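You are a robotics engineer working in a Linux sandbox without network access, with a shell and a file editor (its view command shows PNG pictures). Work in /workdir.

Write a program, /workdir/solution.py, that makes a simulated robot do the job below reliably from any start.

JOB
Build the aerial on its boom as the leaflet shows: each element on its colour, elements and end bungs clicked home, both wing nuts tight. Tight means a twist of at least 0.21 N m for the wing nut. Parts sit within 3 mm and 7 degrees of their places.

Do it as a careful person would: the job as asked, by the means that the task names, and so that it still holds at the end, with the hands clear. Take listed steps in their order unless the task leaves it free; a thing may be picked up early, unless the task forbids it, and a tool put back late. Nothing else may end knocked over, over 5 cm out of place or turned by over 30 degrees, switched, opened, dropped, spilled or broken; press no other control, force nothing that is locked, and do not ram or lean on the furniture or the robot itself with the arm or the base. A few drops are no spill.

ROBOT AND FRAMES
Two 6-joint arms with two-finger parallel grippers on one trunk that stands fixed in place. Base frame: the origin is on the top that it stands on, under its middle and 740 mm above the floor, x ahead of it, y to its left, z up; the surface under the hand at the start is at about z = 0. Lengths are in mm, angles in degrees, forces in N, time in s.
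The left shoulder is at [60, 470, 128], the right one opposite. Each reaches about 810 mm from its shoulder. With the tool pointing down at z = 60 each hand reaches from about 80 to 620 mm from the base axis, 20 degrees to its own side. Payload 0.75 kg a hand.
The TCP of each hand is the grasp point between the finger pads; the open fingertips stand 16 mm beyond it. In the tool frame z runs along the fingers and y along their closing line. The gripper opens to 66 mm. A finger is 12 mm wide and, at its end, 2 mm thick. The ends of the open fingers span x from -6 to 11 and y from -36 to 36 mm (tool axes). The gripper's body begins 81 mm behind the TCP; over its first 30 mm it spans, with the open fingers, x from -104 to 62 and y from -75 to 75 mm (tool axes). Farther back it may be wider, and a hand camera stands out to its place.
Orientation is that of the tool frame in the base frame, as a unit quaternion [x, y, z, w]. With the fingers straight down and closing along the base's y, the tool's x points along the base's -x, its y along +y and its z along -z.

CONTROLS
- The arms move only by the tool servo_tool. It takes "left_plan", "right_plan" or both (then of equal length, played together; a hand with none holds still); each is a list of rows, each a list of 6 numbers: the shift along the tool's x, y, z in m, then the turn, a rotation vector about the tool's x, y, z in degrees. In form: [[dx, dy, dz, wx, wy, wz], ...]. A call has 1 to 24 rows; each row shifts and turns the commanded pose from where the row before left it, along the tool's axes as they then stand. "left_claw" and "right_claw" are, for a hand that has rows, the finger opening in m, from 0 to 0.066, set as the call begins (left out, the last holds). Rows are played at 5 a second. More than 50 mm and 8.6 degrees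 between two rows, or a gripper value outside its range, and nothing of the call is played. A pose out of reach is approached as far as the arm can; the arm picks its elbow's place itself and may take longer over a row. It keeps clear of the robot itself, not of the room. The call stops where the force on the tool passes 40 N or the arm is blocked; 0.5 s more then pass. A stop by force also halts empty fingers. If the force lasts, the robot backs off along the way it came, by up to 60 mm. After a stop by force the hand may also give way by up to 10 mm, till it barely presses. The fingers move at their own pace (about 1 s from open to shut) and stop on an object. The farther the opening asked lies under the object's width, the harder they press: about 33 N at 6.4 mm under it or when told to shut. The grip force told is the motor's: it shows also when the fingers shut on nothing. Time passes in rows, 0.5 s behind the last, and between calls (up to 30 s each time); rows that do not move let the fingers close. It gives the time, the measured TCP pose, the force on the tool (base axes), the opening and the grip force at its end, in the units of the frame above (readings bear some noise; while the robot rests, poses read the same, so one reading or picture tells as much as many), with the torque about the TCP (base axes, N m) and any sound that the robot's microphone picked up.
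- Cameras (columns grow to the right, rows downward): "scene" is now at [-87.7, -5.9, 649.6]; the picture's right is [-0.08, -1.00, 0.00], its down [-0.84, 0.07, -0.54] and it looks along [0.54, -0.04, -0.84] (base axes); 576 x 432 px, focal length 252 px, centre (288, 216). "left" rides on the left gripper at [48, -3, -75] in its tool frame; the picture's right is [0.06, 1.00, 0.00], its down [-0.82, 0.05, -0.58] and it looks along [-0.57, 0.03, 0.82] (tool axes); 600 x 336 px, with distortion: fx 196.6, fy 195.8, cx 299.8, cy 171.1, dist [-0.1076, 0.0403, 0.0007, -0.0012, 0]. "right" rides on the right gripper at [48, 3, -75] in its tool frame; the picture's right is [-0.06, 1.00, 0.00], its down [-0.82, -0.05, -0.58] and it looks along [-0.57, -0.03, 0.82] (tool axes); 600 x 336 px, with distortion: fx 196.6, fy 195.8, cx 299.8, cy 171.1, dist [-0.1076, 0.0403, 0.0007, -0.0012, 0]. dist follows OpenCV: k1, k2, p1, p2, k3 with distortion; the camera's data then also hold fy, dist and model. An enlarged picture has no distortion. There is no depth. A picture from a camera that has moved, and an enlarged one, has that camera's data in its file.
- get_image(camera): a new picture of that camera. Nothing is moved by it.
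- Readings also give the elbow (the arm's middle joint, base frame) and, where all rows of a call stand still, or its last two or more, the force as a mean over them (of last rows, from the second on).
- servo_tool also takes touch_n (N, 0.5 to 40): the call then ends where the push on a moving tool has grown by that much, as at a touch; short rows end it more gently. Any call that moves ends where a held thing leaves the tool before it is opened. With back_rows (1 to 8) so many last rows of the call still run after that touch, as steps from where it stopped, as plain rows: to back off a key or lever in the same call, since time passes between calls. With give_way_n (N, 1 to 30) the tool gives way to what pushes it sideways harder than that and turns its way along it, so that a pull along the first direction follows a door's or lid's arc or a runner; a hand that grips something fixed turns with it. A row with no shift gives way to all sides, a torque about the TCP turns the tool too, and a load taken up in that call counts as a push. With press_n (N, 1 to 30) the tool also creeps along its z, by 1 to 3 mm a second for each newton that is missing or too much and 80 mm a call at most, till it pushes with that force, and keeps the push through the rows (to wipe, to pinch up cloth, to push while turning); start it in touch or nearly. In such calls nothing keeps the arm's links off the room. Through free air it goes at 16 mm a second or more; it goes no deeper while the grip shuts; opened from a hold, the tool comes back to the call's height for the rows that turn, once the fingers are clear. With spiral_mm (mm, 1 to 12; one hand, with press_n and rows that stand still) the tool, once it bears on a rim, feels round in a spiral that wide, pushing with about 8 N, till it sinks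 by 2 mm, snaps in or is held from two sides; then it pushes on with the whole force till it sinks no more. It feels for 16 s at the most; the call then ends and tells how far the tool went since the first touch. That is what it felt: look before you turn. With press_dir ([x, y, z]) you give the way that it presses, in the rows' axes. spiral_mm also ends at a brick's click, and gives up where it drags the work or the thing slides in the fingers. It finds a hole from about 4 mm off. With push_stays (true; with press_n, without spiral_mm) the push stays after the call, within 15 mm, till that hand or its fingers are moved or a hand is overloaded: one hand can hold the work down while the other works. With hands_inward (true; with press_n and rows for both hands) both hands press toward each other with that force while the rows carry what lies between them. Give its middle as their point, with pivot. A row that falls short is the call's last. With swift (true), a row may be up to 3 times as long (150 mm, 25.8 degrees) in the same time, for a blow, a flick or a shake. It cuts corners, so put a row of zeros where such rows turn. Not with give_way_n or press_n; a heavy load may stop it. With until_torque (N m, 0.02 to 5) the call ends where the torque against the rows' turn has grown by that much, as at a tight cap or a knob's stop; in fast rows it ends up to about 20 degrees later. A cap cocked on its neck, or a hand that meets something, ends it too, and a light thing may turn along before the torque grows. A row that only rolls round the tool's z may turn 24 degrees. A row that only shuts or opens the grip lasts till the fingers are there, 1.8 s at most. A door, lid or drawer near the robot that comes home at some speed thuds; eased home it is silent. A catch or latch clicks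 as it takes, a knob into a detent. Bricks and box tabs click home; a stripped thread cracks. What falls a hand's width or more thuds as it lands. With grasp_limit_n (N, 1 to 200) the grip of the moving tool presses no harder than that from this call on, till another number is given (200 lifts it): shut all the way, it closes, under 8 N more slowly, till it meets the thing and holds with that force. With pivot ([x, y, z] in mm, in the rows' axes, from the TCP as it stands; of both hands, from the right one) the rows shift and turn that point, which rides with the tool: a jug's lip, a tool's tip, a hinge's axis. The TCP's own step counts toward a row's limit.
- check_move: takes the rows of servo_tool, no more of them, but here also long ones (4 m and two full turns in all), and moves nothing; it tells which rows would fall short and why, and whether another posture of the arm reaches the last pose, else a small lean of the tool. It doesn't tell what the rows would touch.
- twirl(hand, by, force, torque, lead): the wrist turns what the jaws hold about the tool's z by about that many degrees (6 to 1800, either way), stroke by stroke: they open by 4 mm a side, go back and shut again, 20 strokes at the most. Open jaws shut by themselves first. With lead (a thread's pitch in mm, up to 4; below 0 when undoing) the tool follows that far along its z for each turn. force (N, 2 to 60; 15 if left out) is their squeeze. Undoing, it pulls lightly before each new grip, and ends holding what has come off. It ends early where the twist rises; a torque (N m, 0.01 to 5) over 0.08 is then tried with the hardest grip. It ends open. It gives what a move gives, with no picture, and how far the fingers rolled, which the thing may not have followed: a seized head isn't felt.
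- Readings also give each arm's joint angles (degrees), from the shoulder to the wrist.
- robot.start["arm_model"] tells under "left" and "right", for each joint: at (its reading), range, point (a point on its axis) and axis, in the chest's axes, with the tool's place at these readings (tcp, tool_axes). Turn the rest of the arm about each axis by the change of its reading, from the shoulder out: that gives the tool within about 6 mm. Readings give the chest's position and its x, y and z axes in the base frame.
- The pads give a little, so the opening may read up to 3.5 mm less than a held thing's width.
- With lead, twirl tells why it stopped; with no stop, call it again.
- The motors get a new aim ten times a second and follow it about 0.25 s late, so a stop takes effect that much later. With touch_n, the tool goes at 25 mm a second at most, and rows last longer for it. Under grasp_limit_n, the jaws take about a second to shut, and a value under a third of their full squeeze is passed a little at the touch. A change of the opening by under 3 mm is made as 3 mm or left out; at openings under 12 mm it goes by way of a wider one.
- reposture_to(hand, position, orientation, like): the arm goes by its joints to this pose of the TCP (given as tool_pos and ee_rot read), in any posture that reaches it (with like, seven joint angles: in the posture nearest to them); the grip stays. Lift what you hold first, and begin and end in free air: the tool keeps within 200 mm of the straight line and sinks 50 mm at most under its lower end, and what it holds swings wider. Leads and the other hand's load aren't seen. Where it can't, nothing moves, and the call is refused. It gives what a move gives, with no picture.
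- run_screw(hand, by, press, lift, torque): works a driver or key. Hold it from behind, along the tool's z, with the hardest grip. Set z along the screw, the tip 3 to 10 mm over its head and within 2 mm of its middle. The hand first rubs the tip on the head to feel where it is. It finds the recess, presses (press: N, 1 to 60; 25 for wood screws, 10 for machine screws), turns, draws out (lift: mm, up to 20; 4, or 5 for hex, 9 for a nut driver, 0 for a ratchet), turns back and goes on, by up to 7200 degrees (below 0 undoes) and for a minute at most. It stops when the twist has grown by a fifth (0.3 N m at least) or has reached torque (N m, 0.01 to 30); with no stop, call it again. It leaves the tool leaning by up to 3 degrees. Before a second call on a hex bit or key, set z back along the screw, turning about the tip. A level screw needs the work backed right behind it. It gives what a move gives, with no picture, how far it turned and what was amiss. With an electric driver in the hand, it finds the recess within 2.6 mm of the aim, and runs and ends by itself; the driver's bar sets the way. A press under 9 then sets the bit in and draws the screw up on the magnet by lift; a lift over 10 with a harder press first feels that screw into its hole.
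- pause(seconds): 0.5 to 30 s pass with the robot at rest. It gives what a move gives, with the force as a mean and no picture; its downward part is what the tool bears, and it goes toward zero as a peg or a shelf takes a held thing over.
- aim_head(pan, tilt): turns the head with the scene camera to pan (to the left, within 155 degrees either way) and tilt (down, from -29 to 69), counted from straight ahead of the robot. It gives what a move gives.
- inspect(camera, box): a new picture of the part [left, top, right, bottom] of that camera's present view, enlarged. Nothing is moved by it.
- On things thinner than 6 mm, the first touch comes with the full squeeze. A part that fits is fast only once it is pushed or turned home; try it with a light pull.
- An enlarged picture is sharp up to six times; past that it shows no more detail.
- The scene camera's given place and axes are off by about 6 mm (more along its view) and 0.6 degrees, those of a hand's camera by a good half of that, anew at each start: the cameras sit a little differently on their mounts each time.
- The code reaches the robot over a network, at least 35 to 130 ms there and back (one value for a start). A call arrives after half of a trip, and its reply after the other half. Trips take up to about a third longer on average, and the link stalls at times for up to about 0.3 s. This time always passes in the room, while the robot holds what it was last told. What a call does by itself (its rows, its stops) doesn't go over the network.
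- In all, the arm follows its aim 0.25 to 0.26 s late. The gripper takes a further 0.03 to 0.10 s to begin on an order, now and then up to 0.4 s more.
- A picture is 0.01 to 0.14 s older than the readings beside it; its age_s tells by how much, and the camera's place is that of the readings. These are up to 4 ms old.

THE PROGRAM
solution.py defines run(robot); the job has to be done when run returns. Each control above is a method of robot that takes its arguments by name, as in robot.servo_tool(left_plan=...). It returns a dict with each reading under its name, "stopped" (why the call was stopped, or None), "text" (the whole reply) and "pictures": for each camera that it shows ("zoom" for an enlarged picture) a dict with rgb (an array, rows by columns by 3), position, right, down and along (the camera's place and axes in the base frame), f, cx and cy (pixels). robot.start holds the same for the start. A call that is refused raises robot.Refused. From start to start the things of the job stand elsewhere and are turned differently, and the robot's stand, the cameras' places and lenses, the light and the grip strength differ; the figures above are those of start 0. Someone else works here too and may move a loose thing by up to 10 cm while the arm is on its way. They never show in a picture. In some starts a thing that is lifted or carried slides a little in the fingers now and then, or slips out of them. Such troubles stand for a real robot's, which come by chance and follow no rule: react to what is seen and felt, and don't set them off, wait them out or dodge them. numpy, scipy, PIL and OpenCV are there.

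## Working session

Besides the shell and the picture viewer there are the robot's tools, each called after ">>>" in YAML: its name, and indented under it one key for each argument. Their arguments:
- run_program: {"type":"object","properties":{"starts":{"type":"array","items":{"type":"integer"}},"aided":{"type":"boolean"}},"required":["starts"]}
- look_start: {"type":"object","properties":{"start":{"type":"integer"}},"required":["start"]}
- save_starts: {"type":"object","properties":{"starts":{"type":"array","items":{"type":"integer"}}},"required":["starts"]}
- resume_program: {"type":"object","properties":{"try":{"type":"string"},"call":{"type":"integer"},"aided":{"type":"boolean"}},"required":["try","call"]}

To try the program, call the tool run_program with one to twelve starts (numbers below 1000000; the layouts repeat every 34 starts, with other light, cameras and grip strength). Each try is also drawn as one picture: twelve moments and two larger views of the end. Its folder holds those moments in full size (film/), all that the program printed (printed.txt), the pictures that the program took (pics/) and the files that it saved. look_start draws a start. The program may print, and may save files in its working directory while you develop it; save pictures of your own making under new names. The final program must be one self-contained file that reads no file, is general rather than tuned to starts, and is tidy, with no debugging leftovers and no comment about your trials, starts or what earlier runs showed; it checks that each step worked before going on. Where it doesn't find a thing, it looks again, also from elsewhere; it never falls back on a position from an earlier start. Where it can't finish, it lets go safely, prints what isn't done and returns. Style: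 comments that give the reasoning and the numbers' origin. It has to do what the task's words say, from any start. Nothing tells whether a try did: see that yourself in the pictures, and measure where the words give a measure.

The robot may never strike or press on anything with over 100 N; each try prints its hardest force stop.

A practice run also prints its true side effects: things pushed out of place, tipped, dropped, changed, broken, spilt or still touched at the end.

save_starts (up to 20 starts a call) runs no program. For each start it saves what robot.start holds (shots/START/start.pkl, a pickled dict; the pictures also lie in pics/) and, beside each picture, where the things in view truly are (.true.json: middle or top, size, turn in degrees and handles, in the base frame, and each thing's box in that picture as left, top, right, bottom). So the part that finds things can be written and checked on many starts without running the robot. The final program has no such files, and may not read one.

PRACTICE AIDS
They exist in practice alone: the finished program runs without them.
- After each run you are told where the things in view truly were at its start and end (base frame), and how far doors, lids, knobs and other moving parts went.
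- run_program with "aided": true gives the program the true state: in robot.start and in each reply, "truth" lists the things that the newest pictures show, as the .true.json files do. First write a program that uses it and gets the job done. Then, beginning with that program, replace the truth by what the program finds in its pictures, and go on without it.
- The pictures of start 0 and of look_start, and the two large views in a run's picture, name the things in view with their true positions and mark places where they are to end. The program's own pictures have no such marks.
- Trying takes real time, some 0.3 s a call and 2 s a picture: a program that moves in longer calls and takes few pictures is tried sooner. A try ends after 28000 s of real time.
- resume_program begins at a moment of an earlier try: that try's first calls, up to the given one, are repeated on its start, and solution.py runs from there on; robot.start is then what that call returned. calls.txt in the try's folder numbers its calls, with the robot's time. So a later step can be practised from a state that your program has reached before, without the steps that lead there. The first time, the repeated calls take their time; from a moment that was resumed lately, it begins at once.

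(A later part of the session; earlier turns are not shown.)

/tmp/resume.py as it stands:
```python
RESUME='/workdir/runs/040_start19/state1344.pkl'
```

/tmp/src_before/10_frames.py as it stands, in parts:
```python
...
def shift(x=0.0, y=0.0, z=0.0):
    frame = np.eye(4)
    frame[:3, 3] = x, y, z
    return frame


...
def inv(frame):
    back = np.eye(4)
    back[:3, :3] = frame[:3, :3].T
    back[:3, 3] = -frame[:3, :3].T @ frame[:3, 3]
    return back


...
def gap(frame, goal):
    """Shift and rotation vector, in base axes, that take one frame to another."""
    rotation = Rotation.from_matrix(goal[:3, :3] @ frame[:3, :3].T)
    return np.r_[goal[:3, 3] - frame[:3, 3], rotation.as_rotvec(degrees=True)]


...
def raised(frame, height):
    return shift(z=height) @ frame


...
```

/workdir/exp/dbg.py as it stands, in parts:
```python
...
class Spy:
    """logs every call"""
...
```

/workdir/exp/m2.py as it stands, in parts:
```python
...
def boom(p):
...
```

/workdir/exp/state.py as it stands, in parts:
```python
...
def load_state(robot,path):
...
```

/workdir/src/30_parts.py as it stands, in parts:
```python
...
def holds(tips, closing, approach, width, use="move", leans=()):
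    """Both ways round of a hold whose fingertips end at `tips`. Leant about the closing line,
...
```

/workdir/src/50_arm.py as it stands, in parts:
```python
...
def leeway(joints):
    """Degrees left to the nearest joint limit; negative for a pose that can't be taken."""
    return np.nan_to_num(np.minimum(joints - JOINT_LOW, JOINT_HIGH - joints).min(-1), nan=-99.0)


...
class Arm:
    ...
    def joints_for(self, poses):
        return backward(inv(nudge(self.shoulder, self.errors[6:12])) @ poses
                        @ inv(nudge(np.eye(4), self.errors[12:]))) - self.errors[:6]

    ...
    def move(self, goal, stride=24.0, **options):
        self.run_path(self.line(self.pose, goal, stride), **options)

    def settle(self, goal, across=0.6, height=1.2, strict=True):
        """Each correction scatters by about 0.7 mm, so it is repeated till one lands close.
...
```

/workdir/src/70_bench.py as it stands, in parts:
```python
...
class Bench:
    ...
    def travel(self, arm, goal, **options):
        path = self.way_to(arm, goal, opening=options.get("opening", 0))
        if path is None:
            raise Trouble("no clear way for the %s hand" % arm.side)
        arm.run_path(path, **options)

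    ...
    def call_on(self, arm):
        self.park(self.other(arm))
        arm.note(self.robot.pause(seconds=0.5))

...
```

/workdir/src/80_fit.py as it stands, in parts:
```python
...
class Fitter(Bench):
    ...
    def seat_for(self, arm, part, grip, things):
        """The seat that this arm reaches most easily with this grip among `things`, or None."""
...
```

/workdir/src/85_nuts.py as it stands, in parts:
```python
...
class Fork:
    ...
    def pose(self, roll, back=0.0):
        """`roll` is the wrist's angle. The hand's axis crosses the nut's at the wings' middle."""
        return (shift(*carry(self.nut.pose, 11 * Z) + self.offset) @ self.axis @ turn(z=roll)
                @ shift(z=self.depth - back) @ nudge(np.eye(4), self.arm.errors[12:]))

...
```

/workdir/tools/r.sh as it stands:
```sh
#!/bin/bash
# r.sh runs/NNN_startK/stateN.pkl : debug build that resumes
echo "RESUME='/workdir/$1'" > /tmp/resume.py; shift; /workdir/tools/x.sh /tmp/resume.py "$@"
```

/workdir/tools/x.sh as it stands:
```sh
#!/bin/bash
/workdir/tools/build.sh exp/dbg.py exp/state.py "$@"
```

View /tmp/s.png

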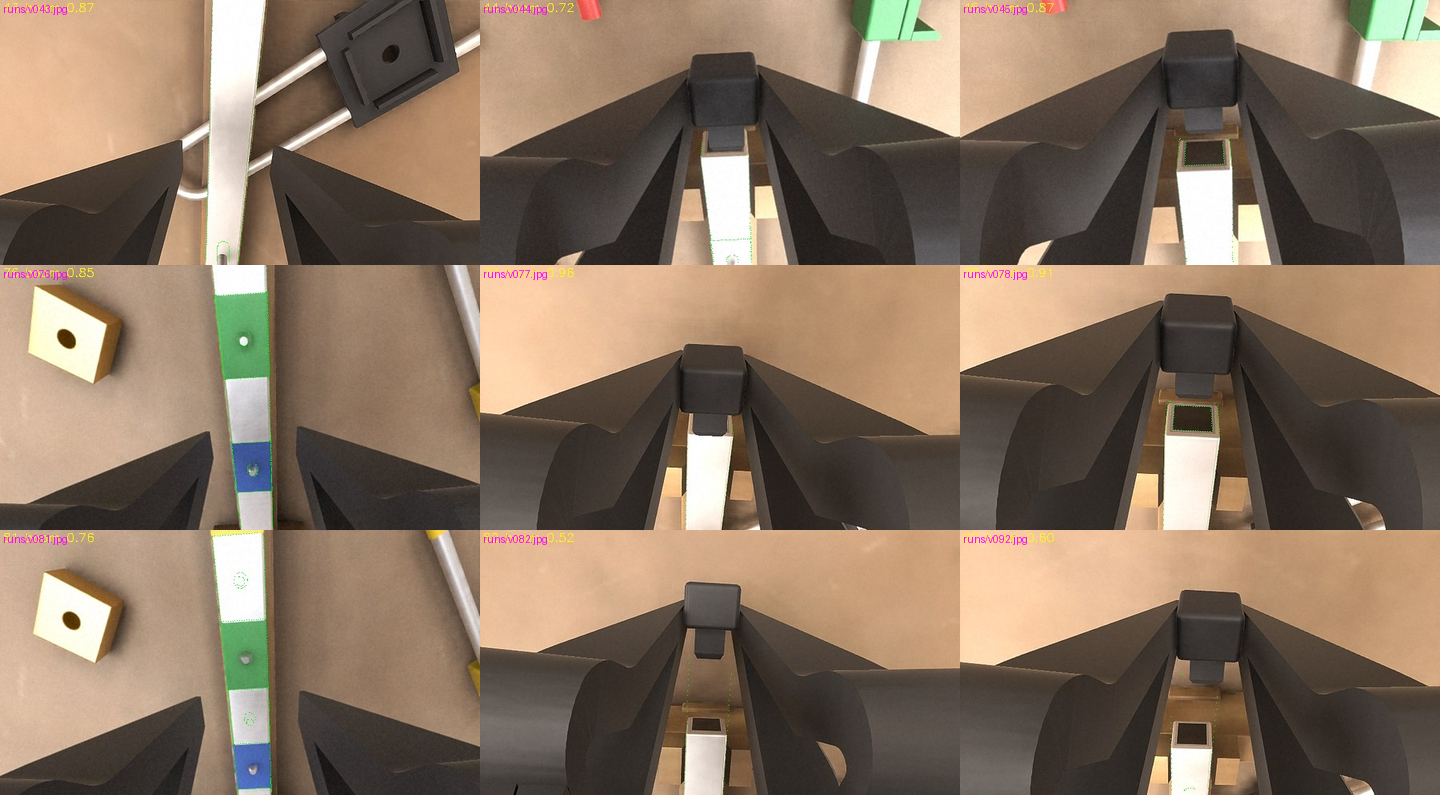

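```bash
cd /workdir && cat > exp/e31.py <<'EOF'
def run(robot):
    robot = Spy(robot)
    b = load_state(robot, RESUME)
    rng = np.random.default_rng(0)
    for arm in b.arms:
        part = b.parts[0 if arm.sign < 0 else 1]
        grip = inv(part.kind.holds[0].tool)
        seat = b.seat_for(arm, part, grip, [])if False else None
        cands = [(min(leeway(arm.joints_for(b.boom.pose @ s @ inv(grip))), 40), k) for k, s in enumerate(part.home.seats) if (b.boom.pose @ s @ inv(grip))[2, 2] < -0.85]
        seat = part.home.seats[max(cands)[1]]
        inward = b.boom.pose[:3, :3] @ seat[:3, 2]
        b.call_on(arm)
        for dx in (0, -90):
            base = shift(dx, 0, 45) @ b.boom.pose @ seat @ inv(grip)
            b.travel(arm, shift(*-32 * inward) @ base)
            print(arm.side, dx, arm.joints.round())
            for variant in 'ABC':
                for rep in range(4):
                    tool = shift(*rng.normal(0, 1.0, 3)) @ base
                    at = lambda back: shift(*-back * inward) @ tool
                    arm.move(raised(at(32), 25), 8.0); arm.move(at(32), 8.0)
                    out = []
                    def log(back):
                        g = gap(at(back), arm.pose); out.append('%g:(%.1f %.1f %.1f)' % (back, g[0], g[1], g[2]))
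                    if variant == 'A':
                        for back in (20, 13):
                            arm.move(at(back), 4.0); arm.settle(at(back), 0.5, 0.6); log(back)
                        arm.move(at(8), 1.5); log(8)
                    else:
                        for back in ((22, 19, 16, 13, 10.5, 8) if variant == 'B' else (22, 18, 16, 14, 12, 10, 8)):
                            arm.move(at(back), 4.0); log(back)
                    print(' ', variant, ' '.join(out))
EOF
tools/r.sh runs/043_start41/state79.pkl exp/e31.py && grep -n "" runs/043_start41/calls.txt | sed -n 76,84p
```

```text
2552 solution.py
76:76 200.5 s inspect
77:77 207.5 s servo_tool
78:78 209.1 s servo_tool
79:79 209.1 s inspect
80:80 216.1 s servo_tool
81:81 217.4 s servo_tool
82:82 217.5 s inspect
83:83 218.1 s inspect
84:84 218.1 s inspect
```

>>> resume_program:
  try: "043_start41"
  call: 79
  aided: true

```text
start 41: the program ran to its end; ended at 956 s after 455 calls; force stops 0; side effects: none; picture: runs/044_start41/film.png
truly, at the start (base frame, mm): 
truly, at the end (base frame, mm): 
) 13:(-0.5 -0.2 0.4) 8:(1.0 -0.2 0.2)
  A 20:(-0.1 -0.3 0.1) 13:(0.2 0.1 -0.1) 8:(1.5 -0.2 -0.9)
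  A 20:(-0.4 0.2 -0.3) 13:(0.2 0.4 -0.1) 8:(0.2 1.0 -0.1)
  A 20:(-0.3 0.1 -0.4) 13:(0.1 0.5 -0.2) 8:(-1.1 -2.9 0.3)
  B 22:(-0.9 -2.1 -2.5) 19:(0.3 -0.5 -0.7) 16:(-0.2 -0.7 0.8) 13:(0.4 0.7 -0.3) 10.5:(-0.5 0.8 0.0) 8:(0.4 -1.1 -0.9)
  B 22:(-1.7 -1.2 -1.8) 19:(0.6 0.1 -1.0) 16:(-0.4 0.2 0.9) 13:(0.3 0.8 -0.8) 10.5:(0.4 -0.7 -0.7) 8:(-0.4 0.3 0.8)
  B 22:(-1.7 -2.1 -2.2) 19:(-0.6 0.3 0.2) 16:(1.2 -0.4 -0.8) 13:(-1.5 -0.4 0.5) 10.5:(0.3 -0.2 0.4) 8:(0.5 0.7 0.6)
  B 22:(-0.7 -3.3 -1.3) 19:(-0.0 1.0 0.6) 16:(0.1 -0.6 -0.0) 13:(-0.5 0.2 0.1) 10.5:(0.3 0.1 -1.3) 8:(0.2 1.3 1.2)
  C 22:(-1.6 -1.1 -0.7) 18:(0.7 0.1 -0.4) 16:(0.5 -0.3 -0.2) 14:(-0.6 -0.5 0.7) 12:(-0.5 -0.3 0.4) 10:(-0.5 -0.3 0.0) 8:(0.4 0.6 -0.7)
  C 22:(-1.2 -2.3 -0.9) 18:(0.5 0.2 1.2) 16:(0.7 -0.9 -0.6) 14:(-0.5 0.7 -1.3) 12:(-0.8 0.0 -0.3) 10:(0.6 -0.5 1.1) 8:(0.4 1.8 -0.5)
  C 22:(-1.9 -2.7 -1.5) 18:(-0.1 -0.1 1.1) 16:(0.2 0.1 -1.3) 14:(0.9 1.6 0.8) 12:(-0.3 -0.4 -1.5) 10:(-1.1 -1.0 -1.7) 8:(0.4 0.0 1.7)
  C 22:(-1.7 -1.7 -2.3) 18:(0.5 -0.6 0.1) 16:(0.0 0.4 0.4) 14:(0.7 0.0 -0.6) 12:(-1.1 0.4 0.6) 10:(-0.2 -0.7 -0.2) 8:(-0.1 -0.2 1.2)
right -90 [ 55.  -6. 124.  -2.  60. -34.]
  A 20:(-0.2 0.1 0.5) 13:(-0.5 -0.3 -0.2) 8:(-0.8 -1.5 -0.9)
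  A 20:(0.3 0.0 0.4) 13:(0.1 -0.4 0.5) 8:(0.7 -0.2 -1.1)
  A 20:(0.4 0.5 -0.0) 13:(0.1 0.3 -0.2) 8:(-1.4 -2.2 -1.6)
  A 20:(-0.2 -0.7 -0.3) 13:(0.1 -0.2 0.7) 8:(-0.5 -0.1 -1.8)
  B 22:(-1.6 -1.5 -1.5) 19:(-0.3 1.1 -0.6) 16:(0.6 0.1 0.4) 13:(1.0 0.2 -0.2) 10.5:(-0.4 -0.1 0.7) 8:(0.2 -0.5 -0.3)
  B 22:(-1.0 -2.1 -1.8) 19:(0.6 -0.2 0.4) 16:(-0.1 0.5 0.2) 13:(-0.2 0.7 0.2) 10.5:(-0.6 -0.3 0.1) 8:(0.1 -1.2 0.1)
  B 22:(-0.4 -1.2 -0.6) 19:(-0.6 0.9 -1.1) 16:(-0.1 -1.4 -0.6) 13:(0.5 -0.0 0.4) 10.5:(0.1 0.2 -0.5) 8:(-0.5 0.9 0.5)
  B 22:(-0.9 -1.4 -1.1) 19:(-0.4 -0.9 -1.1) 16:(-0.3 0.2 0.1) 13:(0.8 0.4 0.5) 10.5:(-0.0 -0.1 -0.6) 8:(-0.6 -0.4 0.6)
  C 22:(-0.4 -1.3 -1.3) 18:(-0.1 -0.3 -0.1) 16:(-0.2 -0.1 0.9) 14:(-0.4 -0.9 -0.6) 12:(-0.5 0.2 -0.3) 10:(0.8 1.0 -0.6) 8:(0.4 -0.2 0.0)
  C 22:(0.9 -1.5 -1.5) 18:(-1.0 0.8 0.1) 16:(-0.3 0.0 0.3) 14:(0.8 -0.1 0.2) 12:(-0.7 -0.8 0.3) 10:(0.0 -0.1 0.8) 8:(-0.5 -0.0 0.2)
  C 22:(-1.7 -2.2 -1.6) 18:(0.7 0.6 -0.0) 16:(0.1 -0.0 0.3) 14:(-0.7 -0.5 0.3) 12:(-1.0 -0.0 -0.4) 10:(0.1 -0.2 0.1) 8:(0.7 0.2 0.1)
  C 22:(-1.8 -0.7 -2.1) 18:(-0.0 0.3 0.4) 16:(-0.6 -0.4 0.7) 14:(0.5 -0.5 -0.2) 12:(-0.1 -0.7 0.0) 10:(0.4 0.3 0.8) 8:(-0.2 0.5 -1.1)
```

```bash
cd /workdir && cat runs/044_start41/printed.txt | head -30; python3 - <<'EOF'
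import re,numpy as np
rows={'A':[],'B':[],'C':[]}
for l in open('/workdir/runs/044_start41/printed.txt'):
    m=re.match(r'\s+([ABC]) ',l)
    if m:
        v=[[float(x) for x in g.split()] for g in re.findall(r'\(([^)]*)\)',l)]
        rows[m.group(1)].append(v)
for k,v in rows.items():
    v=np.array(v); print(k); print(np.sqrt((v**2).mean(0)).round(2))
EOF
```

```text
left 0 [-30.  -4. 122.  -3.  60.  61.]
  A 20:(-0.1 -0.1 -0.7) 13:(-0.3 -0.3 0.5) 8:(0.4 0.7 -1.3)
  A 20:(0.4 -0.2 -0.2) 13:(0.3 -0.4 0.0) 8:(0.2 0.6 -0.5)
  A 20:(-0.6 0.4 -0.2) 13:(-0.0 -0.0 0.0) 8:(0.3 -0.7 -0.3)
  A 20:(-0.1 0.1 -0.5) 13:(-0.2 0.3 -0.3) 8:(0.0 -1.3 0.5)
  B 22:(-2.1 1.2 -1.8) 19:(0.7 -1.0 -0.0) 16:(-0.1 0.1 -0.2) 13:(-1.1 0.4 0.2) 10.5:(1.1 0.1 -0.6) 8:(0.1 -0.0 -0.3)
  B 22:(-1.8 2.2 -1.6) 19:(0.4 -0.5 -0.4) 16:(-0.4 0.1 0.3) 13:(-0.0 -0.0 0.6) 10.5:(0.6 0.2 -0.2) 8:(-0.2 0.5 0.2)
  B 22:(-1.8 1.7 -1.9) 19:(-0.3 -0.0 -0.8) 16:(-1.2 0.3 -0.5) 13:(0.2 0.3 0.9) 10.5:(0.9 -1.2 0.4) 8:(1.4 0.0 0.3)
  B 22:(-2.3 1.5 -1.6) 19:(-0.2 0.7 -0.2) 16:(-0.6 -0.4 -0.2) 13:(1.0 0.1 0.2) 10.5:(-0.4 -0.0 0.3) 8:(-0.3 -0.4 -0.3)
  C 22:(-2.2 1.4 -1.8) 18:(1.0 -0.0 0.5) 16:(-0.1 0.1 0.6) 14:(-1.2 0.1 0.1) 12:(-0.1 -0.7 -0.6) 10:(0.5 -0.1 0.6) 8:(-0.0 0.3 -0.4)
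  C 22:(-2.8 0.7 -1.8) 18:(0.7 0.5 -0.6) 16:(-0.0 0.5 1.2) 14:(0.6 -0.6 -0.9) 12:(-0.0 0.4 -0.5) 10:(-0.1 0.7 -0.5) 8:(-0.1 -0.8 1.0)
  C 22:(-1.5 1.1 -0.7) 18:(-0.4 -0.3 -1.2) 16:(0.6 -0.6 -0.0) 14:(-0.5 1.1 -0.6) 12:(-0.7 -0.1 -0.1) 10:(1.2 -0.1 0.0) 8:(-0.2 -0.8 0.2)
  C 22:(-1.9 1.2 -1.1) 18:(-1.4 1.5 -1.0) 16:(0.6 0.0 -0.7) 14:(-0.5 -0.0 -0.3) 12:(-0.2 0.6 0.5) 10:(0.6 -0.1 0.5) 8:(0.5 -0.8 0.7)
left -90 [-41. -18. 136.  -3.  60.  49.]
  A 20:(0.4 -0.1 0.4) 13:(-0.1 -0.7 0.0) 8:(-1.8 1.0 -1.2)
  A 20:(-0.2 -0.5 -0.5) 13:(-0.0 0.2 0.3) 8:(-0.5 -0.1 0.5)
  A 20:(0.0 0.7 -0.1) 13:(0.6 -0.3 0.1) 8:(-0.8 1.5 -0.4)
  A 20:(-0.1 0.4 0.6) 13:(0.3 -0.4 0.4) 8:(-1.7 1.9 -1.9)
  B 22:(-1.3 1.7 -2.1) 19:(-0.7 0.2 -0.7) 16:(0.9 -0.8 0.2) 13:(-0.1 0.9 0.5) 10.5:(-0.9 0.0 -0.7) 8:(0.8 -1.0 0.2)
  B 22:(-3.0 1.5 -1.9) 19:(-0.3 0.6 -0.6) 16:(0.7 -0.1 -0.5) 13:(0.2 -0.7 0.4) 10.5:(-1.0 0.6 0.6) 8:(0.9 -0.2 -0.0)
  B 22:(-1.6 1.9 -1.8) 19:(0.6 -0.2 0.4) 16:(0.0 0.3 -0.1) 13:(-0.6 -0.2 0.4) 10.5:(-0.7 0.9 -0.6) 8:(0.5 -1.1 1.0)
  B 22:(-1.3 1.8 -1.7) 19:(1.2 -0.2 0.5) 16:(0.4 -0.8 0.4) 13:(-0.8 0.3 -1.2) 10.5:(-1.3 1.1 -1.2) 8:(-0.4 0.1 1.1)
  C 22:(-1.2 0.5 -2.0) 18:(-0.3 1.8 -0.1) 16:(-0.1 -0.2 -0.5) 14:(0.4 -0.1 0.2) 12:(-0.1 0.6 0.0) 10:(-0.5 -0.3 0.2) 8:(0.2 -0.1 0.1)
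  C 22:(-2.0 1.8 -1.8) 18:(-0.2 -0.9 -0.4) 16:(0.4 0.5 0.3) 14:(-0.1 0.3 0.2) 12:(-0.4 0.7 -0.2) 10:(-0.1 -0.7 -0.5) 8:(0.9 0.2 0.8)
  C 22:(-2.0 1.3 -1.8) 18:(-0.4 0.0 0.8) 16:(-0.2 0.2 -0.5) 14:(0.7 0.3 0.3) 12:(0.0 0.6 0.2) 10:(-0.7 0.2 -1.1) 8:(1.3 -0.9 0.4)
  C 22:(-1.4 2.0 -2.6) 18:(1.0 -0.2 -0.2) 16:(-0.5 0.3 0.0) 14:(0.2 0.1 -0.3) 12:(0.2 -0.2 0.5) 10:(-0.3 0.6 0.3) 8:(0.2 0.4 -0.1)
right 0 [ 43.   5. 112.  -3.  63. -46.]
  A 20:(0.2 0.2 0.2) 13:(-0.5 -0.2 0.4) 8:(1.0 -0.2 0.2)
  A 20:(-0.1 -0.3 0.1) 13:(0.2 0.1 -0.1) 8:(1.5 -0.2 -0.9)
  A 20:(-0.4 0.2 -0.3) 13:(0.2 0.4 -0.1) 8:(0.2 1.0 -0.1)
A
[[0.29 0.36 0.39]
 [0.29 0.35 0.32]
 [0.97 1.29 1.02]]
B
[[1.63 1.85 1.75]
 [0.56 0.63 0.66]
 [0.59 0.56 0.47]
 [0.71 0.48 0.54]
 [0.69 0.57 0.65]
 [0.57 0.74 0.64]]
C
[[1.72 1.59 1.68]
 [0.68 0.72 0.66]
 [0.39 0.38 0.64]
 [0.63 0.63 0.57]
 [0.54 0.49 0.52]
 [0.59 0.53 0.72]
 [0.52 0.66 0.74]]
```

```bash
cd /workdir && grep -n -B14 -A3 "can't be mounted as it is held" runs/043_start37/printed.txt | cut -c1-170 | sed 's/  */ /g' | head -90
```

```text
64-MOVE 207 second bung left 10 move [261. 129. 12.] [230. 142.]
65-[v54] spot second bung 0.91 [-0.55 0.09 0.53 0.07 0.5 -0.44]
66-[v55] spot second bung 0.85 [-0.34 -0.18 0.1 0.23 -0.08 0.05]
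67- closed 15.9 17 [ 0.62 0.12 -0.04 -0. -0.11 0.13]
68-[v56] grip second bung 0.83 [-0.22 -0.03 -0.75 -0.03 1.58 0. ] 15.9
69-[v57] grip second bung 0.83 [ 0.06 -0.04 -0. 0.09 -0.33 -0.12] 15.9
70-[v58] spot second bung 0.86 [-0.52 0.37 0.65 0.1 0.39 0.28]
71-STATE 226 wall 518 cpu 72 sim 460
72-[v59] slide 0.82 [ 0.49 -0.24 0.05 0.02 -0.01 0.01] -3.3
73-MOVE 235 second bung left 0 mount [230. 130. 9.] mount
74-[v60] spot second bung 0.93 [ 0.18 -0.89 0.26 0.25 0.03 0.14]
75-[v61] spot second bung 0.92 [-0.01 0.16 0.2 -0.1 -0.17 -0.05]
76- closed 15.9 17 [-0.04 0.38 0.06 0.02 0.11 0.15]
77-[v62] grip second bung 0.93 [-0.59 -0. -0.01 0.02 0.19 -0.04] 15.9
78:Trying again: the second bung can't be mounted as it is held
79-[v63] grip second bung 0.93 [-0.05 -0.02 0.05 0.03 0.09 -0.04] 15.9
80-[v64] grip second bung 0.94 [ 0.02 -0.01 -0.05 0.02 0.07 -0.04] 15.9
81-[v65] spot second bung 0.93 [-1.12 0.28 0.7 0.28 0.14 0.34]
82-STATE 255 wall 550 cpu 75 sim 501
83-[v66] slide 0.82 [ 0.49 -0.25 0.05 0.02 -0.01 0.01] -3.3
84-MOVE 264 second bung left 0 mount [229. 130. 9.] mount
85-[v67] spot second bung 0.92 [-0.19 -0.27 0.28 0.06 0.14 0.02]
86-[v68] spot second bung 0.92 [ 0.32 0.57 0.04 -0.09 -0.13 -0.07]
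87- closed 15.9 17 [ 0.13 0.12 -0.45 0.11 -0.03 0.31]
88-[v69] grip second bung 0.93 [-0.67 0.01 -0.7 -0.01 0.16 0. ] 15.9
89:Trying again: the second bung can't be mounted as it is held
90-[v70] grip second bung 0.93 [ 0.01 -0. -0.01 -0. 0. -0.01] 15.9
91-[v71] grip second bung 0.93 [ 0.02 -0. -0.03 0. 0.03 -0.01] 15.9
92-[v72] spot second bung 0.93 [0.22 0.23 0.93 0.29 0.14 0.11]
--
103- aerial 0.82 [-0.19 0.71 0.03] [-0.01 0.02 0.03]
104-[v80] boom 0.82 [-0.18 0.7 0.03] [-0.01 0.02 0.03]
105- aerial 0.93 [-1.79 0.06 0.49] [-0.03 -0. -0.01]
106-[v81] boom 0.94 [-1.79 0.06 0.59] [-0.04 -0. -0.01]
107- aerial 0.9 [0.84 0.07 1.04] [-0.01 0.07 0.03]
108-[v82] boom 0.9 [0.73 0.07 1.18] [-0.02 0.09 0.04]
109- in [ 0.51 5.91 -1.94 0.12 0.08 0.11]
110- push 4 [ 1.04 2.62 0.65 -0.12 -0.17 0.18] [-0.07 0.2 -0.09 0.07 0.24 0. ] [-1.21 10.49 -0.71] [-0.49 -8.39 1.65] False
111- push 10 [ 1.14 2.22 1.06 -0.12 -0.02 0.27] [ 0.28 -0.21 -0.07 0.22 0.39 -0. ] [-3.3 18.89 -0.43] [ -1.36 -16.26 0.31] False
112- push 15 [ 1.05 2.22 1.16 -0.12 -0.01 0.11] [ 0.39 -0.81 -0.17 0.22 0.39 -0.25] [-2.52 25.48 -0.72] [ -0.21 -23.08 0.3 ] False
113- push 20 [ 0.64 1.62 1.15 -0.29 0.15 0.2 ] [ 0.31 -1.02 -0.26 0.3 0.47 -0.25] [-0.7 30.33 -0.66] [ -0.11 -29.11 0.28] False
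114- push 24 [-0.07 -0.18 1.24 -0.7 0.37 0.53] [-0.73 0.68 -0.18 0.69 0.73 -0.59] [-2.41 32.36 -1.35] [ 0.4 -30.17 -0.09] False
115- push 27 [-0.17 -1.68 1.62 -1.1 0.43 0.7 ] [-0.59 2.57 0.41 1.09 0.82 -0.67] [ 1.02 32.02 -0.28] [ 0.98 -31.42 -1.49] False
116- push 30 [-0.19 -3.49 1.59 -1.59 0.4 1.18] [-0.52 4.96 1.33 1.65 0.92 -0.76] [ 1.05 33.81 -1.5 ] [ 0.52 -31.99 -1.91] False
117:Trying again: the second bung can't be mounted as it is held
118-[v83] grip second bung 0.48 [ -8.27 0.22 -7.22 0.19 -39.49 -0.13] 15.9
119-[v84] grip second bung 0.93 [ 6.07 -0.55 3.53 -0.04 6.41 0.04] 15.9
120-[v85] spot second bung 0.92 [-1.46 -0.68 0.56 0.3 0.13 0.16]
```

```bash
cd /workdir && for r in runs/043_start*; do echo "== $r"; grep -E "^Trying again|^Stopped|^Not done|built" $r/printed.txt | cut -c1-150 | uniq -c; done
```

```text
== runs/043_start37
      3 Trying again: the second bung can't be mounted as it is held
      1 Trying again: stopped in row 4 (left hand): the held thing left the tool; the commanded pose is now the measured one
      1 The aerial is built.
== runs/043_start38
      1 Trying again: something is in the way of the left hand
      1 The aerial is built.
== runs/043_start41
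      1 Trying again: the first bung can't be mounted as it is held
      1 Trying again: stopped in row 8 (left hand): the held thing left the tool; the commanded pose is now the measured one
      4 Trying again: the boom can't be made out
      1 Stopped: debug limit
      1 Not done: second bung, red element, yellow element, green element, blue element, white element, dipole, block, cover, reflector, first nut, second nut
== runs/043_start42
      1 Trying again: stopped in row 8 (left hand): the held thing left the tool; the commanded pose is now the measured one
      1 Trying again: the yellow element is not where it was
      1 Trying again: stopped in row 14 (right hand): the held thing left the tool; the commanded pose is now the measured one
      1 Trying again: stopped in row 1 (left hand): the held thing left the tool; the commanded pose is now the measured one
      1 The aerial is built.
== runs/043_start43
      1 Trying again: the red element is not where it was
      5 Trying again: right hand out of reach, approached as far as the arm can
      1 Stopped: debug limit
      1 Not done: white element, dipole, block, cover, reflector, first nut, second nut
== runs/043_start44
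      5 Trying again: the boom can't be made out
      1 Stopped: debug limit
      1 Not done: second bung, red element, yellow element, green element, blue element, white element, dipole, block, cover, reflector, first nut, second nut
== runs/043_start48
      1 Trying again: the second bung lies otherwise than it seemed
      1 Trying again: the green element can't be mounted as it is held
      1 Trying again: stopped in row 8 (left hand): the held thing left the tool; the commanded pose is now the measured one
      5 Trying again: no hand can get at the block
      1 Stopped: debug limit
      1 Not done: block, cover, reflector, first nut, second nut
== runs/043_start53
      1 Trying again: the boom can't be made out
      1 Trying again: the green element is not where it was
      1 Trying again: the white element does not go home
      2 Trying again: the white element sits too deep in the fingers
      2 Trying again: the white element does not go home
      1 Stopped: debug limit
      1 Not done: white element, dipole, block, cover, reflector, first nut, second nut
```

```bash
cd /workdir && for r in 37 41 42 48; do echo "== $r"; grep -B4 -A2 "held thing left" runs/043_start$r/log.txt | cut -c1-260 | sed 's/  */ /g'; done | grep -v inspect | head -70
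```

```text
== 37
#1381 [2443] servo_tool {'left_plan': 12} t=2518 p=[169.4 86.1 72.1] q=[ 76.2 5.8 0. 115.7 -6.1 43.1 82.8] F=[ 0. 0.6 -2. ] T=[-0.12 -0.05 -0.04] w=7.0 g=33 | 
#1383 [2448] servo_tool {'left_plan': 17} t=2522 p=[187. 107.6 66.5] q=[ 71. 11.6 0. 107. -0.8 60.9 14.4] F=[-0.6 0.3 0.2] T=[0.05 0.03 0.01] w=7.0 g=33 | 
#1385 [2450] servo_tool {'left_plan': 10} t=2524 p=[189.4 106.3 42.8] q=[ 71. 13.1 0. 110.2 -1.5 54.1 14.9] F=[ 1.1 -0.9 2.3] T=[0.11 0.06 0.03] w=0.0 g=26 STOP stopped in row 4 (left hand): the held thing left the tool; the commanded pose is now the
#1386 [2451] pause {'seconds': 0.5} | 
#1387 [2452] servo_tool {'left_claw': 0.008, 'left_plan': 7} t=2528 p=[189.3 106.3 42.5] q=[ 71.1 13.1 0. 110.3 -1.6 54. 14.9] F=[ 0.29 0.06 -0.11] T=[-0.03 -0.01 0.01] w=8.1 g=0 | 
== 41
#257 [575] servo_tool {'left_plan': 24} t=522 p=[160.4 -22. 81.7] q=[ 61.5 26.5 0. 95.2 58.1 59.7 -11.4] F=[ 3.3 -4.4 -1.9] T=[-0.02 0.04 -0.09] w=15.8 g=32 | 
#258 [579] servo_tool {'left_plan': 22} t=528 p=[176.8 9.2 70.6] q=[ 61.4 16.6 0. 113.5 68.5 39.5 72.7] F=[ 1. -2. -1.] T=[ 0. 0.08 -0.07] w=15.8 g=32 | 
#260 [581] servo_tool {'left_plan': 10} t=530 p=[179.1 10.9 28.4] q=[ 61.8 21.4 0. 115.2 74.9 35.5 64.1] F=[-0.1 -0.9 1.9] T=[-0.01 0.1 -0.09] w=0.0 g=25 STOP stopped in row 8 (left hand): the held thing left the tool; the commanded pose is now the
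#261 [582] pause {'seconds': 0.5} | 
#262 [583] servo_tool {'left_claw': 0.008, 'left_plan': 7} t=533 p=[178.9 11.3 27.6] q=[ 61.8 21.5 0. 115.2 74.7 35.5 64.2] F=[-0.48 0.56 -0.42] T=[-0.02 -0.05 0.05] w=8.0 g=0 | 
== 42
#228 [556] servo_tool {'left_plan': 24} t=484 p=[176.2 82.9 66. ] q=[ 78.2 44.1 0. 63.8 -11.1 114.8 23.1] F=[ 1.3 -7. -1.1] T=[0.03 0.01 0.01] w=15.8 g=33 | 
#229 [558] servo_tool {'left_plan': 11} t=486 p=[174.5 96.6 64. ] q=[ 76.4 42.9 0. 67.1 -7.4 114.7 -13.4] F=[ 0.4 0.9 -0.7] T=[-0.04 -0.03 -0.02] w=15.8 g=33 | 
#231 [561] servo_tool {'left_plan': 9} t=489 p=[173.4 93.5 28. ] q=[ 76.6 45.5 0. 68.8 -7. 109. -12.2] F=[-0.1 2.1 1.6] T=[-0.02 -0.02 -0.03] w=0.0 g=26 STOP stopped in row 8 (left hand): the held thing left the tool; the commanded pose is now the 
#232 [562] pause {'seconds': 0.5} | 
#233 [563] servo_tool {'left_claw': 0.008, 'left_plan': 7} t=492 p=[173.4 93.2 28.2] q=[ 76.6 45.6 0. 68.8 -7. 109. -12.2] F=[-0.15 1.9 0.07] T=[-0.07 -0.04 -0.02] w=8.0 g=0 | 
--
#978 [1775] servo_tool {'right_plan': 4} t=1825 p=[ 408.7 -170.4 19.6] q=[ 35. 23.7 0. 100.2 18.1 47.7 -6. ] F=[ 1.3 0.2 -0.5] T=[ 0.07 -0.03 -0.01] w=22.4 g=0 | 
#979 [1777] servo_tool {'right_claw': 0.0, 'right_plan': 7} t=1827 p=[ 408.4 -171.4 19.5] q=[ 35. 23.7 0. 100.2 17.7 47.9 -5.9] F=[ 0.42 0.28 -0.13] T=[0. 0.02 0.01] w=7.0 g=33 | 
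#980 [1779] servo_tool {'right_plan': 12} t=1830 p=[ 407. -172.8 76.8] q=[35. 18.3 0. 96.3 15.5 57.1 -2.1] F=[-0.1 0.8 -0.4] T=[-0.05 0.01 0.01] w=7.0 g=33 | 
#982 [1782] servo_tool {'right_plan': 17} t=1834 p=[ 410.2 -178.8 68.8] q=[ 33.8 18.8 0. 97.3 16.6 55.9 -68.1] F=[1.4 0.6 1.8] T=[-0.03 0.11 -0.01] w=0.0 g=23 STOP stopped in row 14 (right hand): the held thing left the tool; the commanded pose is no
#983 [1783] pause {'seconds': 0.5} | 
#984 [1783] pause {'seconds': 0.5} | 
--
#1763 [3277] pause {'seconds': 0.5} | 
#1764 [3280] servo_tool {'left_plan': 5} t=3327 p=[278.5 182.7 77.4] q=[ 47. 2.4 0. 118.4 13.4 51.3 -106.3] F=[-14.4 4.8 9.7] T=[-0.1 0.26 0.38] w=6.3 g=33 | 
#1765 [3282] pause {'seconds': 0.5} | 
#1766 [3283] pause {'seconds': 0.5} | 
#1767 [3283] servo_tool {'left_plan': 6} t=3330 p=[286.7 184.9 78.4] q=[ 46.4 2.3 0. 118.3 12.1 50.4 -108. ] F=[-0.2 1.3 1.1] T=[0.03 0.12 0.02] w=0.0 g=24 STOP stopped in row 1 (left hand): the held thing left the tool; the commanded pose is n
#1768 [3284] pause {'seconds': 0.5} | 
#1769 [3287] servo_tool {'left_claw': 0.008, 'left_plan': 7} t=3333 p=[286.2 183.1 79.4] q=[ 46.6 2.3 0. 118.2 12.2 50.2 -108. ] F=[-0.09 -1.78 2.23] T=[-0.01 -0.05 0. ] w=7.8 g=0 | 
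== 48
#863 [1730] servo_tool {'left_plan': 12} t=1648 p=[463.2 247.2 74.2] q=[27.4 25.9 0. 83.3 3.6 73. 27.2] F=[ 0.1 -1.7 -1.3] T=[0.02 0. 0. ] w=43.3 g=32 | 
#865 [1735] servo_tool {'left_plan': 17} t=1653 p=[265.3 70.3 71.5] q=[62.3 23.3 0. 88. 1.2 69.7 61.3] F=[-0.1 -0.1 -0.3] T=[0.02 0.05 0.01] w=43.3 g=32 | 
#867 [1739] servo_tool {'left_plan': 10} t=1656 p=[265.3 70. 30.1] q=[61.8 26.4 0. 91.6 2.5 62.7 60.4] F=[-0.7 1.3 0.6] T=[-0.06 -0.05 0. ] w=32.0 g=32 STOP stopped in row 8 (left hand): the held thing left the tool; the commanded pose is now the mea
#868 [1740] pause {'seconds': 0.5} | 
#869 [1742] servo_tool {'left_claw': 0.04, 'left_plan': 7} t=1660 p=[265.4 70.2 30.1] q=[61.9 26.4 0. 91.6 2.4 62.7 60.4] F=[ 0.24 -0.39 0.4 ] T=[0.04 0.04 0. ] w=39.8 g=0 | 
```

```bash
cd /workdir && grep -n "out of reach" runs/043_start43/log.txt | cut -c1-700 | sed 's/  */ /g' | head -3; grep -n -B8 -m2 "out of reach" runs/043_start43/printed.txt | cut -c1-170; cat exp/e30.py | head -60; cat exp/c3.py | head -40
```

```text
638:#638 [1170] servo_tool {'right_plan': 6} t=1150 p=[ 257.3 -518.6 38.3] q=[-55.2 -0.9 0. 149.2 47.7 65.2 32.2] F=[ 0.3 -0.7 2. ] T=[0.08 0.01 0.06] w=36.4 g=0 EXTRA {'right hand out of reach, approached as far as the arm can': "row 1 (row 1: the arm would meet the robot's body; short by 6.0 mm and 0.0 degrees)"} | 
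656:#656 [1194] servo_tool {'right_plan': 6} t=1178 p=[ 251.8 -524.6 46. ] q=[-57.1 -2.7 0. 148.5 45.5 67.3 33.6] F=[ 0.2 -0.7 2.4] T=[0.08 0.01 0.04] w=36.4 g=0 EXTRA {'right hand out of reach, approached as far as the arm can': "row 3 (row 3: the arm would meet the robot's body; short by 9.0 mm and 0.0 degrees)"} | 
676:#676 [1218] servo_tool {'right_plan': 6} t=1207 p=[ 258.6 -514.3 44.7] q=[ -53.7 -3.7 0. 149.7 47.5 65.2 -145.2] F=[-0.1 -1. 0.7] T=[0.08 0. 0.04] w=36.4 g=0 EXTRA {'right hand out of reach, approached as far as the arm can': "row 1 (row 1: the arm would meet the robot's body; short by 5.0 mm and 0.0 degrees)"} | 
197-[v130]  grip white element 0.72 [ 0.19  0.11 -0.93  0.58 -0.76  0.05] 21.2
198-[v131]  grip white element 0.68 [-0.06  0.    0.15  0.06  0.57 -0.02] 21.2
199-[v132]  spot white element 0.78 [ 1.61 -0.98  3.49  0.14 -0.18 -0.1 ]
200-STATE 622 wall 1150 cpu 162 sim 1128
201-[v133]  slide 0.75 [ 0.11  0.27 -0.08 -0.03 -0.01  0.02] -3.5
202-MOVE 630 white element right 11 move [ 262. -501.   12.] [ 260. -500.]
203-[v134]  spot white element 0.78 [ 0.01 -0.12 -0.01 -0.21  0.23 -0.07]
204-[v135]  spot white element 0.83 [ 0.09  0.61 -0.85 -0.83  0.51  0.08]
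205:Trying again: right hand out of reach, approached as far as the arm can
206-STATE 642 wall 1173 cpu 166 sim 1156
207-[v136]  slide 0.75 [ 0.11  0.28 -0.08 -0.03 -0.01  0.03] -3.5
208-MOVE 651 white element right 11 move [ 262. -500.   12.] [ 260. -500.]
209-[v137]  spot white element 0.81 [ 0.11 -0.6   0.67  0.23 -0.19 -0.1 ]
210:Trying again: right hand out of reach, approached as far as the arm can

def run(robot):
    rng=np.random.default_rng(1)
    b=Builder(robot); out=[]
    ob=Obstacles([])
    for arm in b.arms: b.park(arm)
    for arm in b.arms:
        n=0
        while n<260:
            if n%3==2: c=np.zeros(2); r=rng.uniform(70,220); a=rng.uniform(-110,110)
            else: c=arm.shoulder[:2,3]; r=rng.uniform(120,300); a=rng.uniform(-100,100)
            p=np.r_[c+r*np.array([np.cos(np.radians(a)),np.sin(np.radians(a))]),rng.uniform(15,130)]
            d=rng.uniform(0,2*np.pi); lean=rng.choice([0,18,32,45])
            tool=shift(*p)@turn(lean*np.cos(d),lean*np.sin(d))@turn(z=rng.uniform(0,360))@DOWN
            if not ob.arm_clear(arm,tool,arm.opening,2,-3): continue
            n+=1
            path=arm.sweep(arm.joints,arm.joints_for(tool))
            path=[arm.joints]+[path[k] for k in np.linspace(0,len(path)-1,12).astype(int)]
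            P=[forward(j) for j in path]
            try: r=robot.check_move(**{arm.side+'_plan':[row_between(a,b) for a,b in zip(P,P[1:])]}); text=r['text']
            except robot.Refused as e: text='REFUSED '+str(e)
            out.append((arm.side,tool,arm.joints_for(tool),text))
            if n<4: print(text)
    pickle.dump(out,open('cm.pkl','wb'))
exec(open('/workdir/tools/dev.py').read())
import re
def geo(q,sign):
    q=np.array(q); j=np.r_[q[0],q[1],q[3],q[4],q[5],q[6]]
    return j
for r in ('runs/043_start43','runs/040_start9','runs/042_start19','runs/041_start9'):
  seen=set()
  for l in open(r+'/log.txt'):
    if 'out of reach' in l:
        side='left' if 'left_plan' in l else 'right'
        q=np.array(re.search(r'q=\[([^\]]*)\]',l)[1].split(),float); p=np.array(re.search(r'p=\[([^\]]*)\]',l)[1].split(),float)
        key=tuple((p/20).round())
        if key in seen: continue
        seen.add(key)
        S=shift(60,470*(1 if side=='left' else -1),128.1)
        best_=min(((np.linalg.norm((S@forward(np.r_[a*q[0],q[1],q[3],b*q[4],q[5],c*q[6]]))[:3,3]-p),a,b,c) for a in(1,-1) for b in (1,-1) for c in (a,)))
        _,a,b,c=best_; T=S@forward(np.r_[a*q[0],q[1],q[3],b*q[4],q[5],b*q[6]])
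        w=carry(T,(0,0,-WRIST_TO_TCP))-S[:3,3]*(1,1,0)
        H=carry(T,hand_shape(36).cloud(5))
        print(r,side,p,q,'err %.1f'%best_[0],'wrist r %.0f z %.0f'%(np.hypot(*w[:2]),w[2]),'hand-feet %.0f'%ROBOT_FEET.distance(H).min(),re.search(r'\(row \d+: ([^;]*)',l)[1])
```

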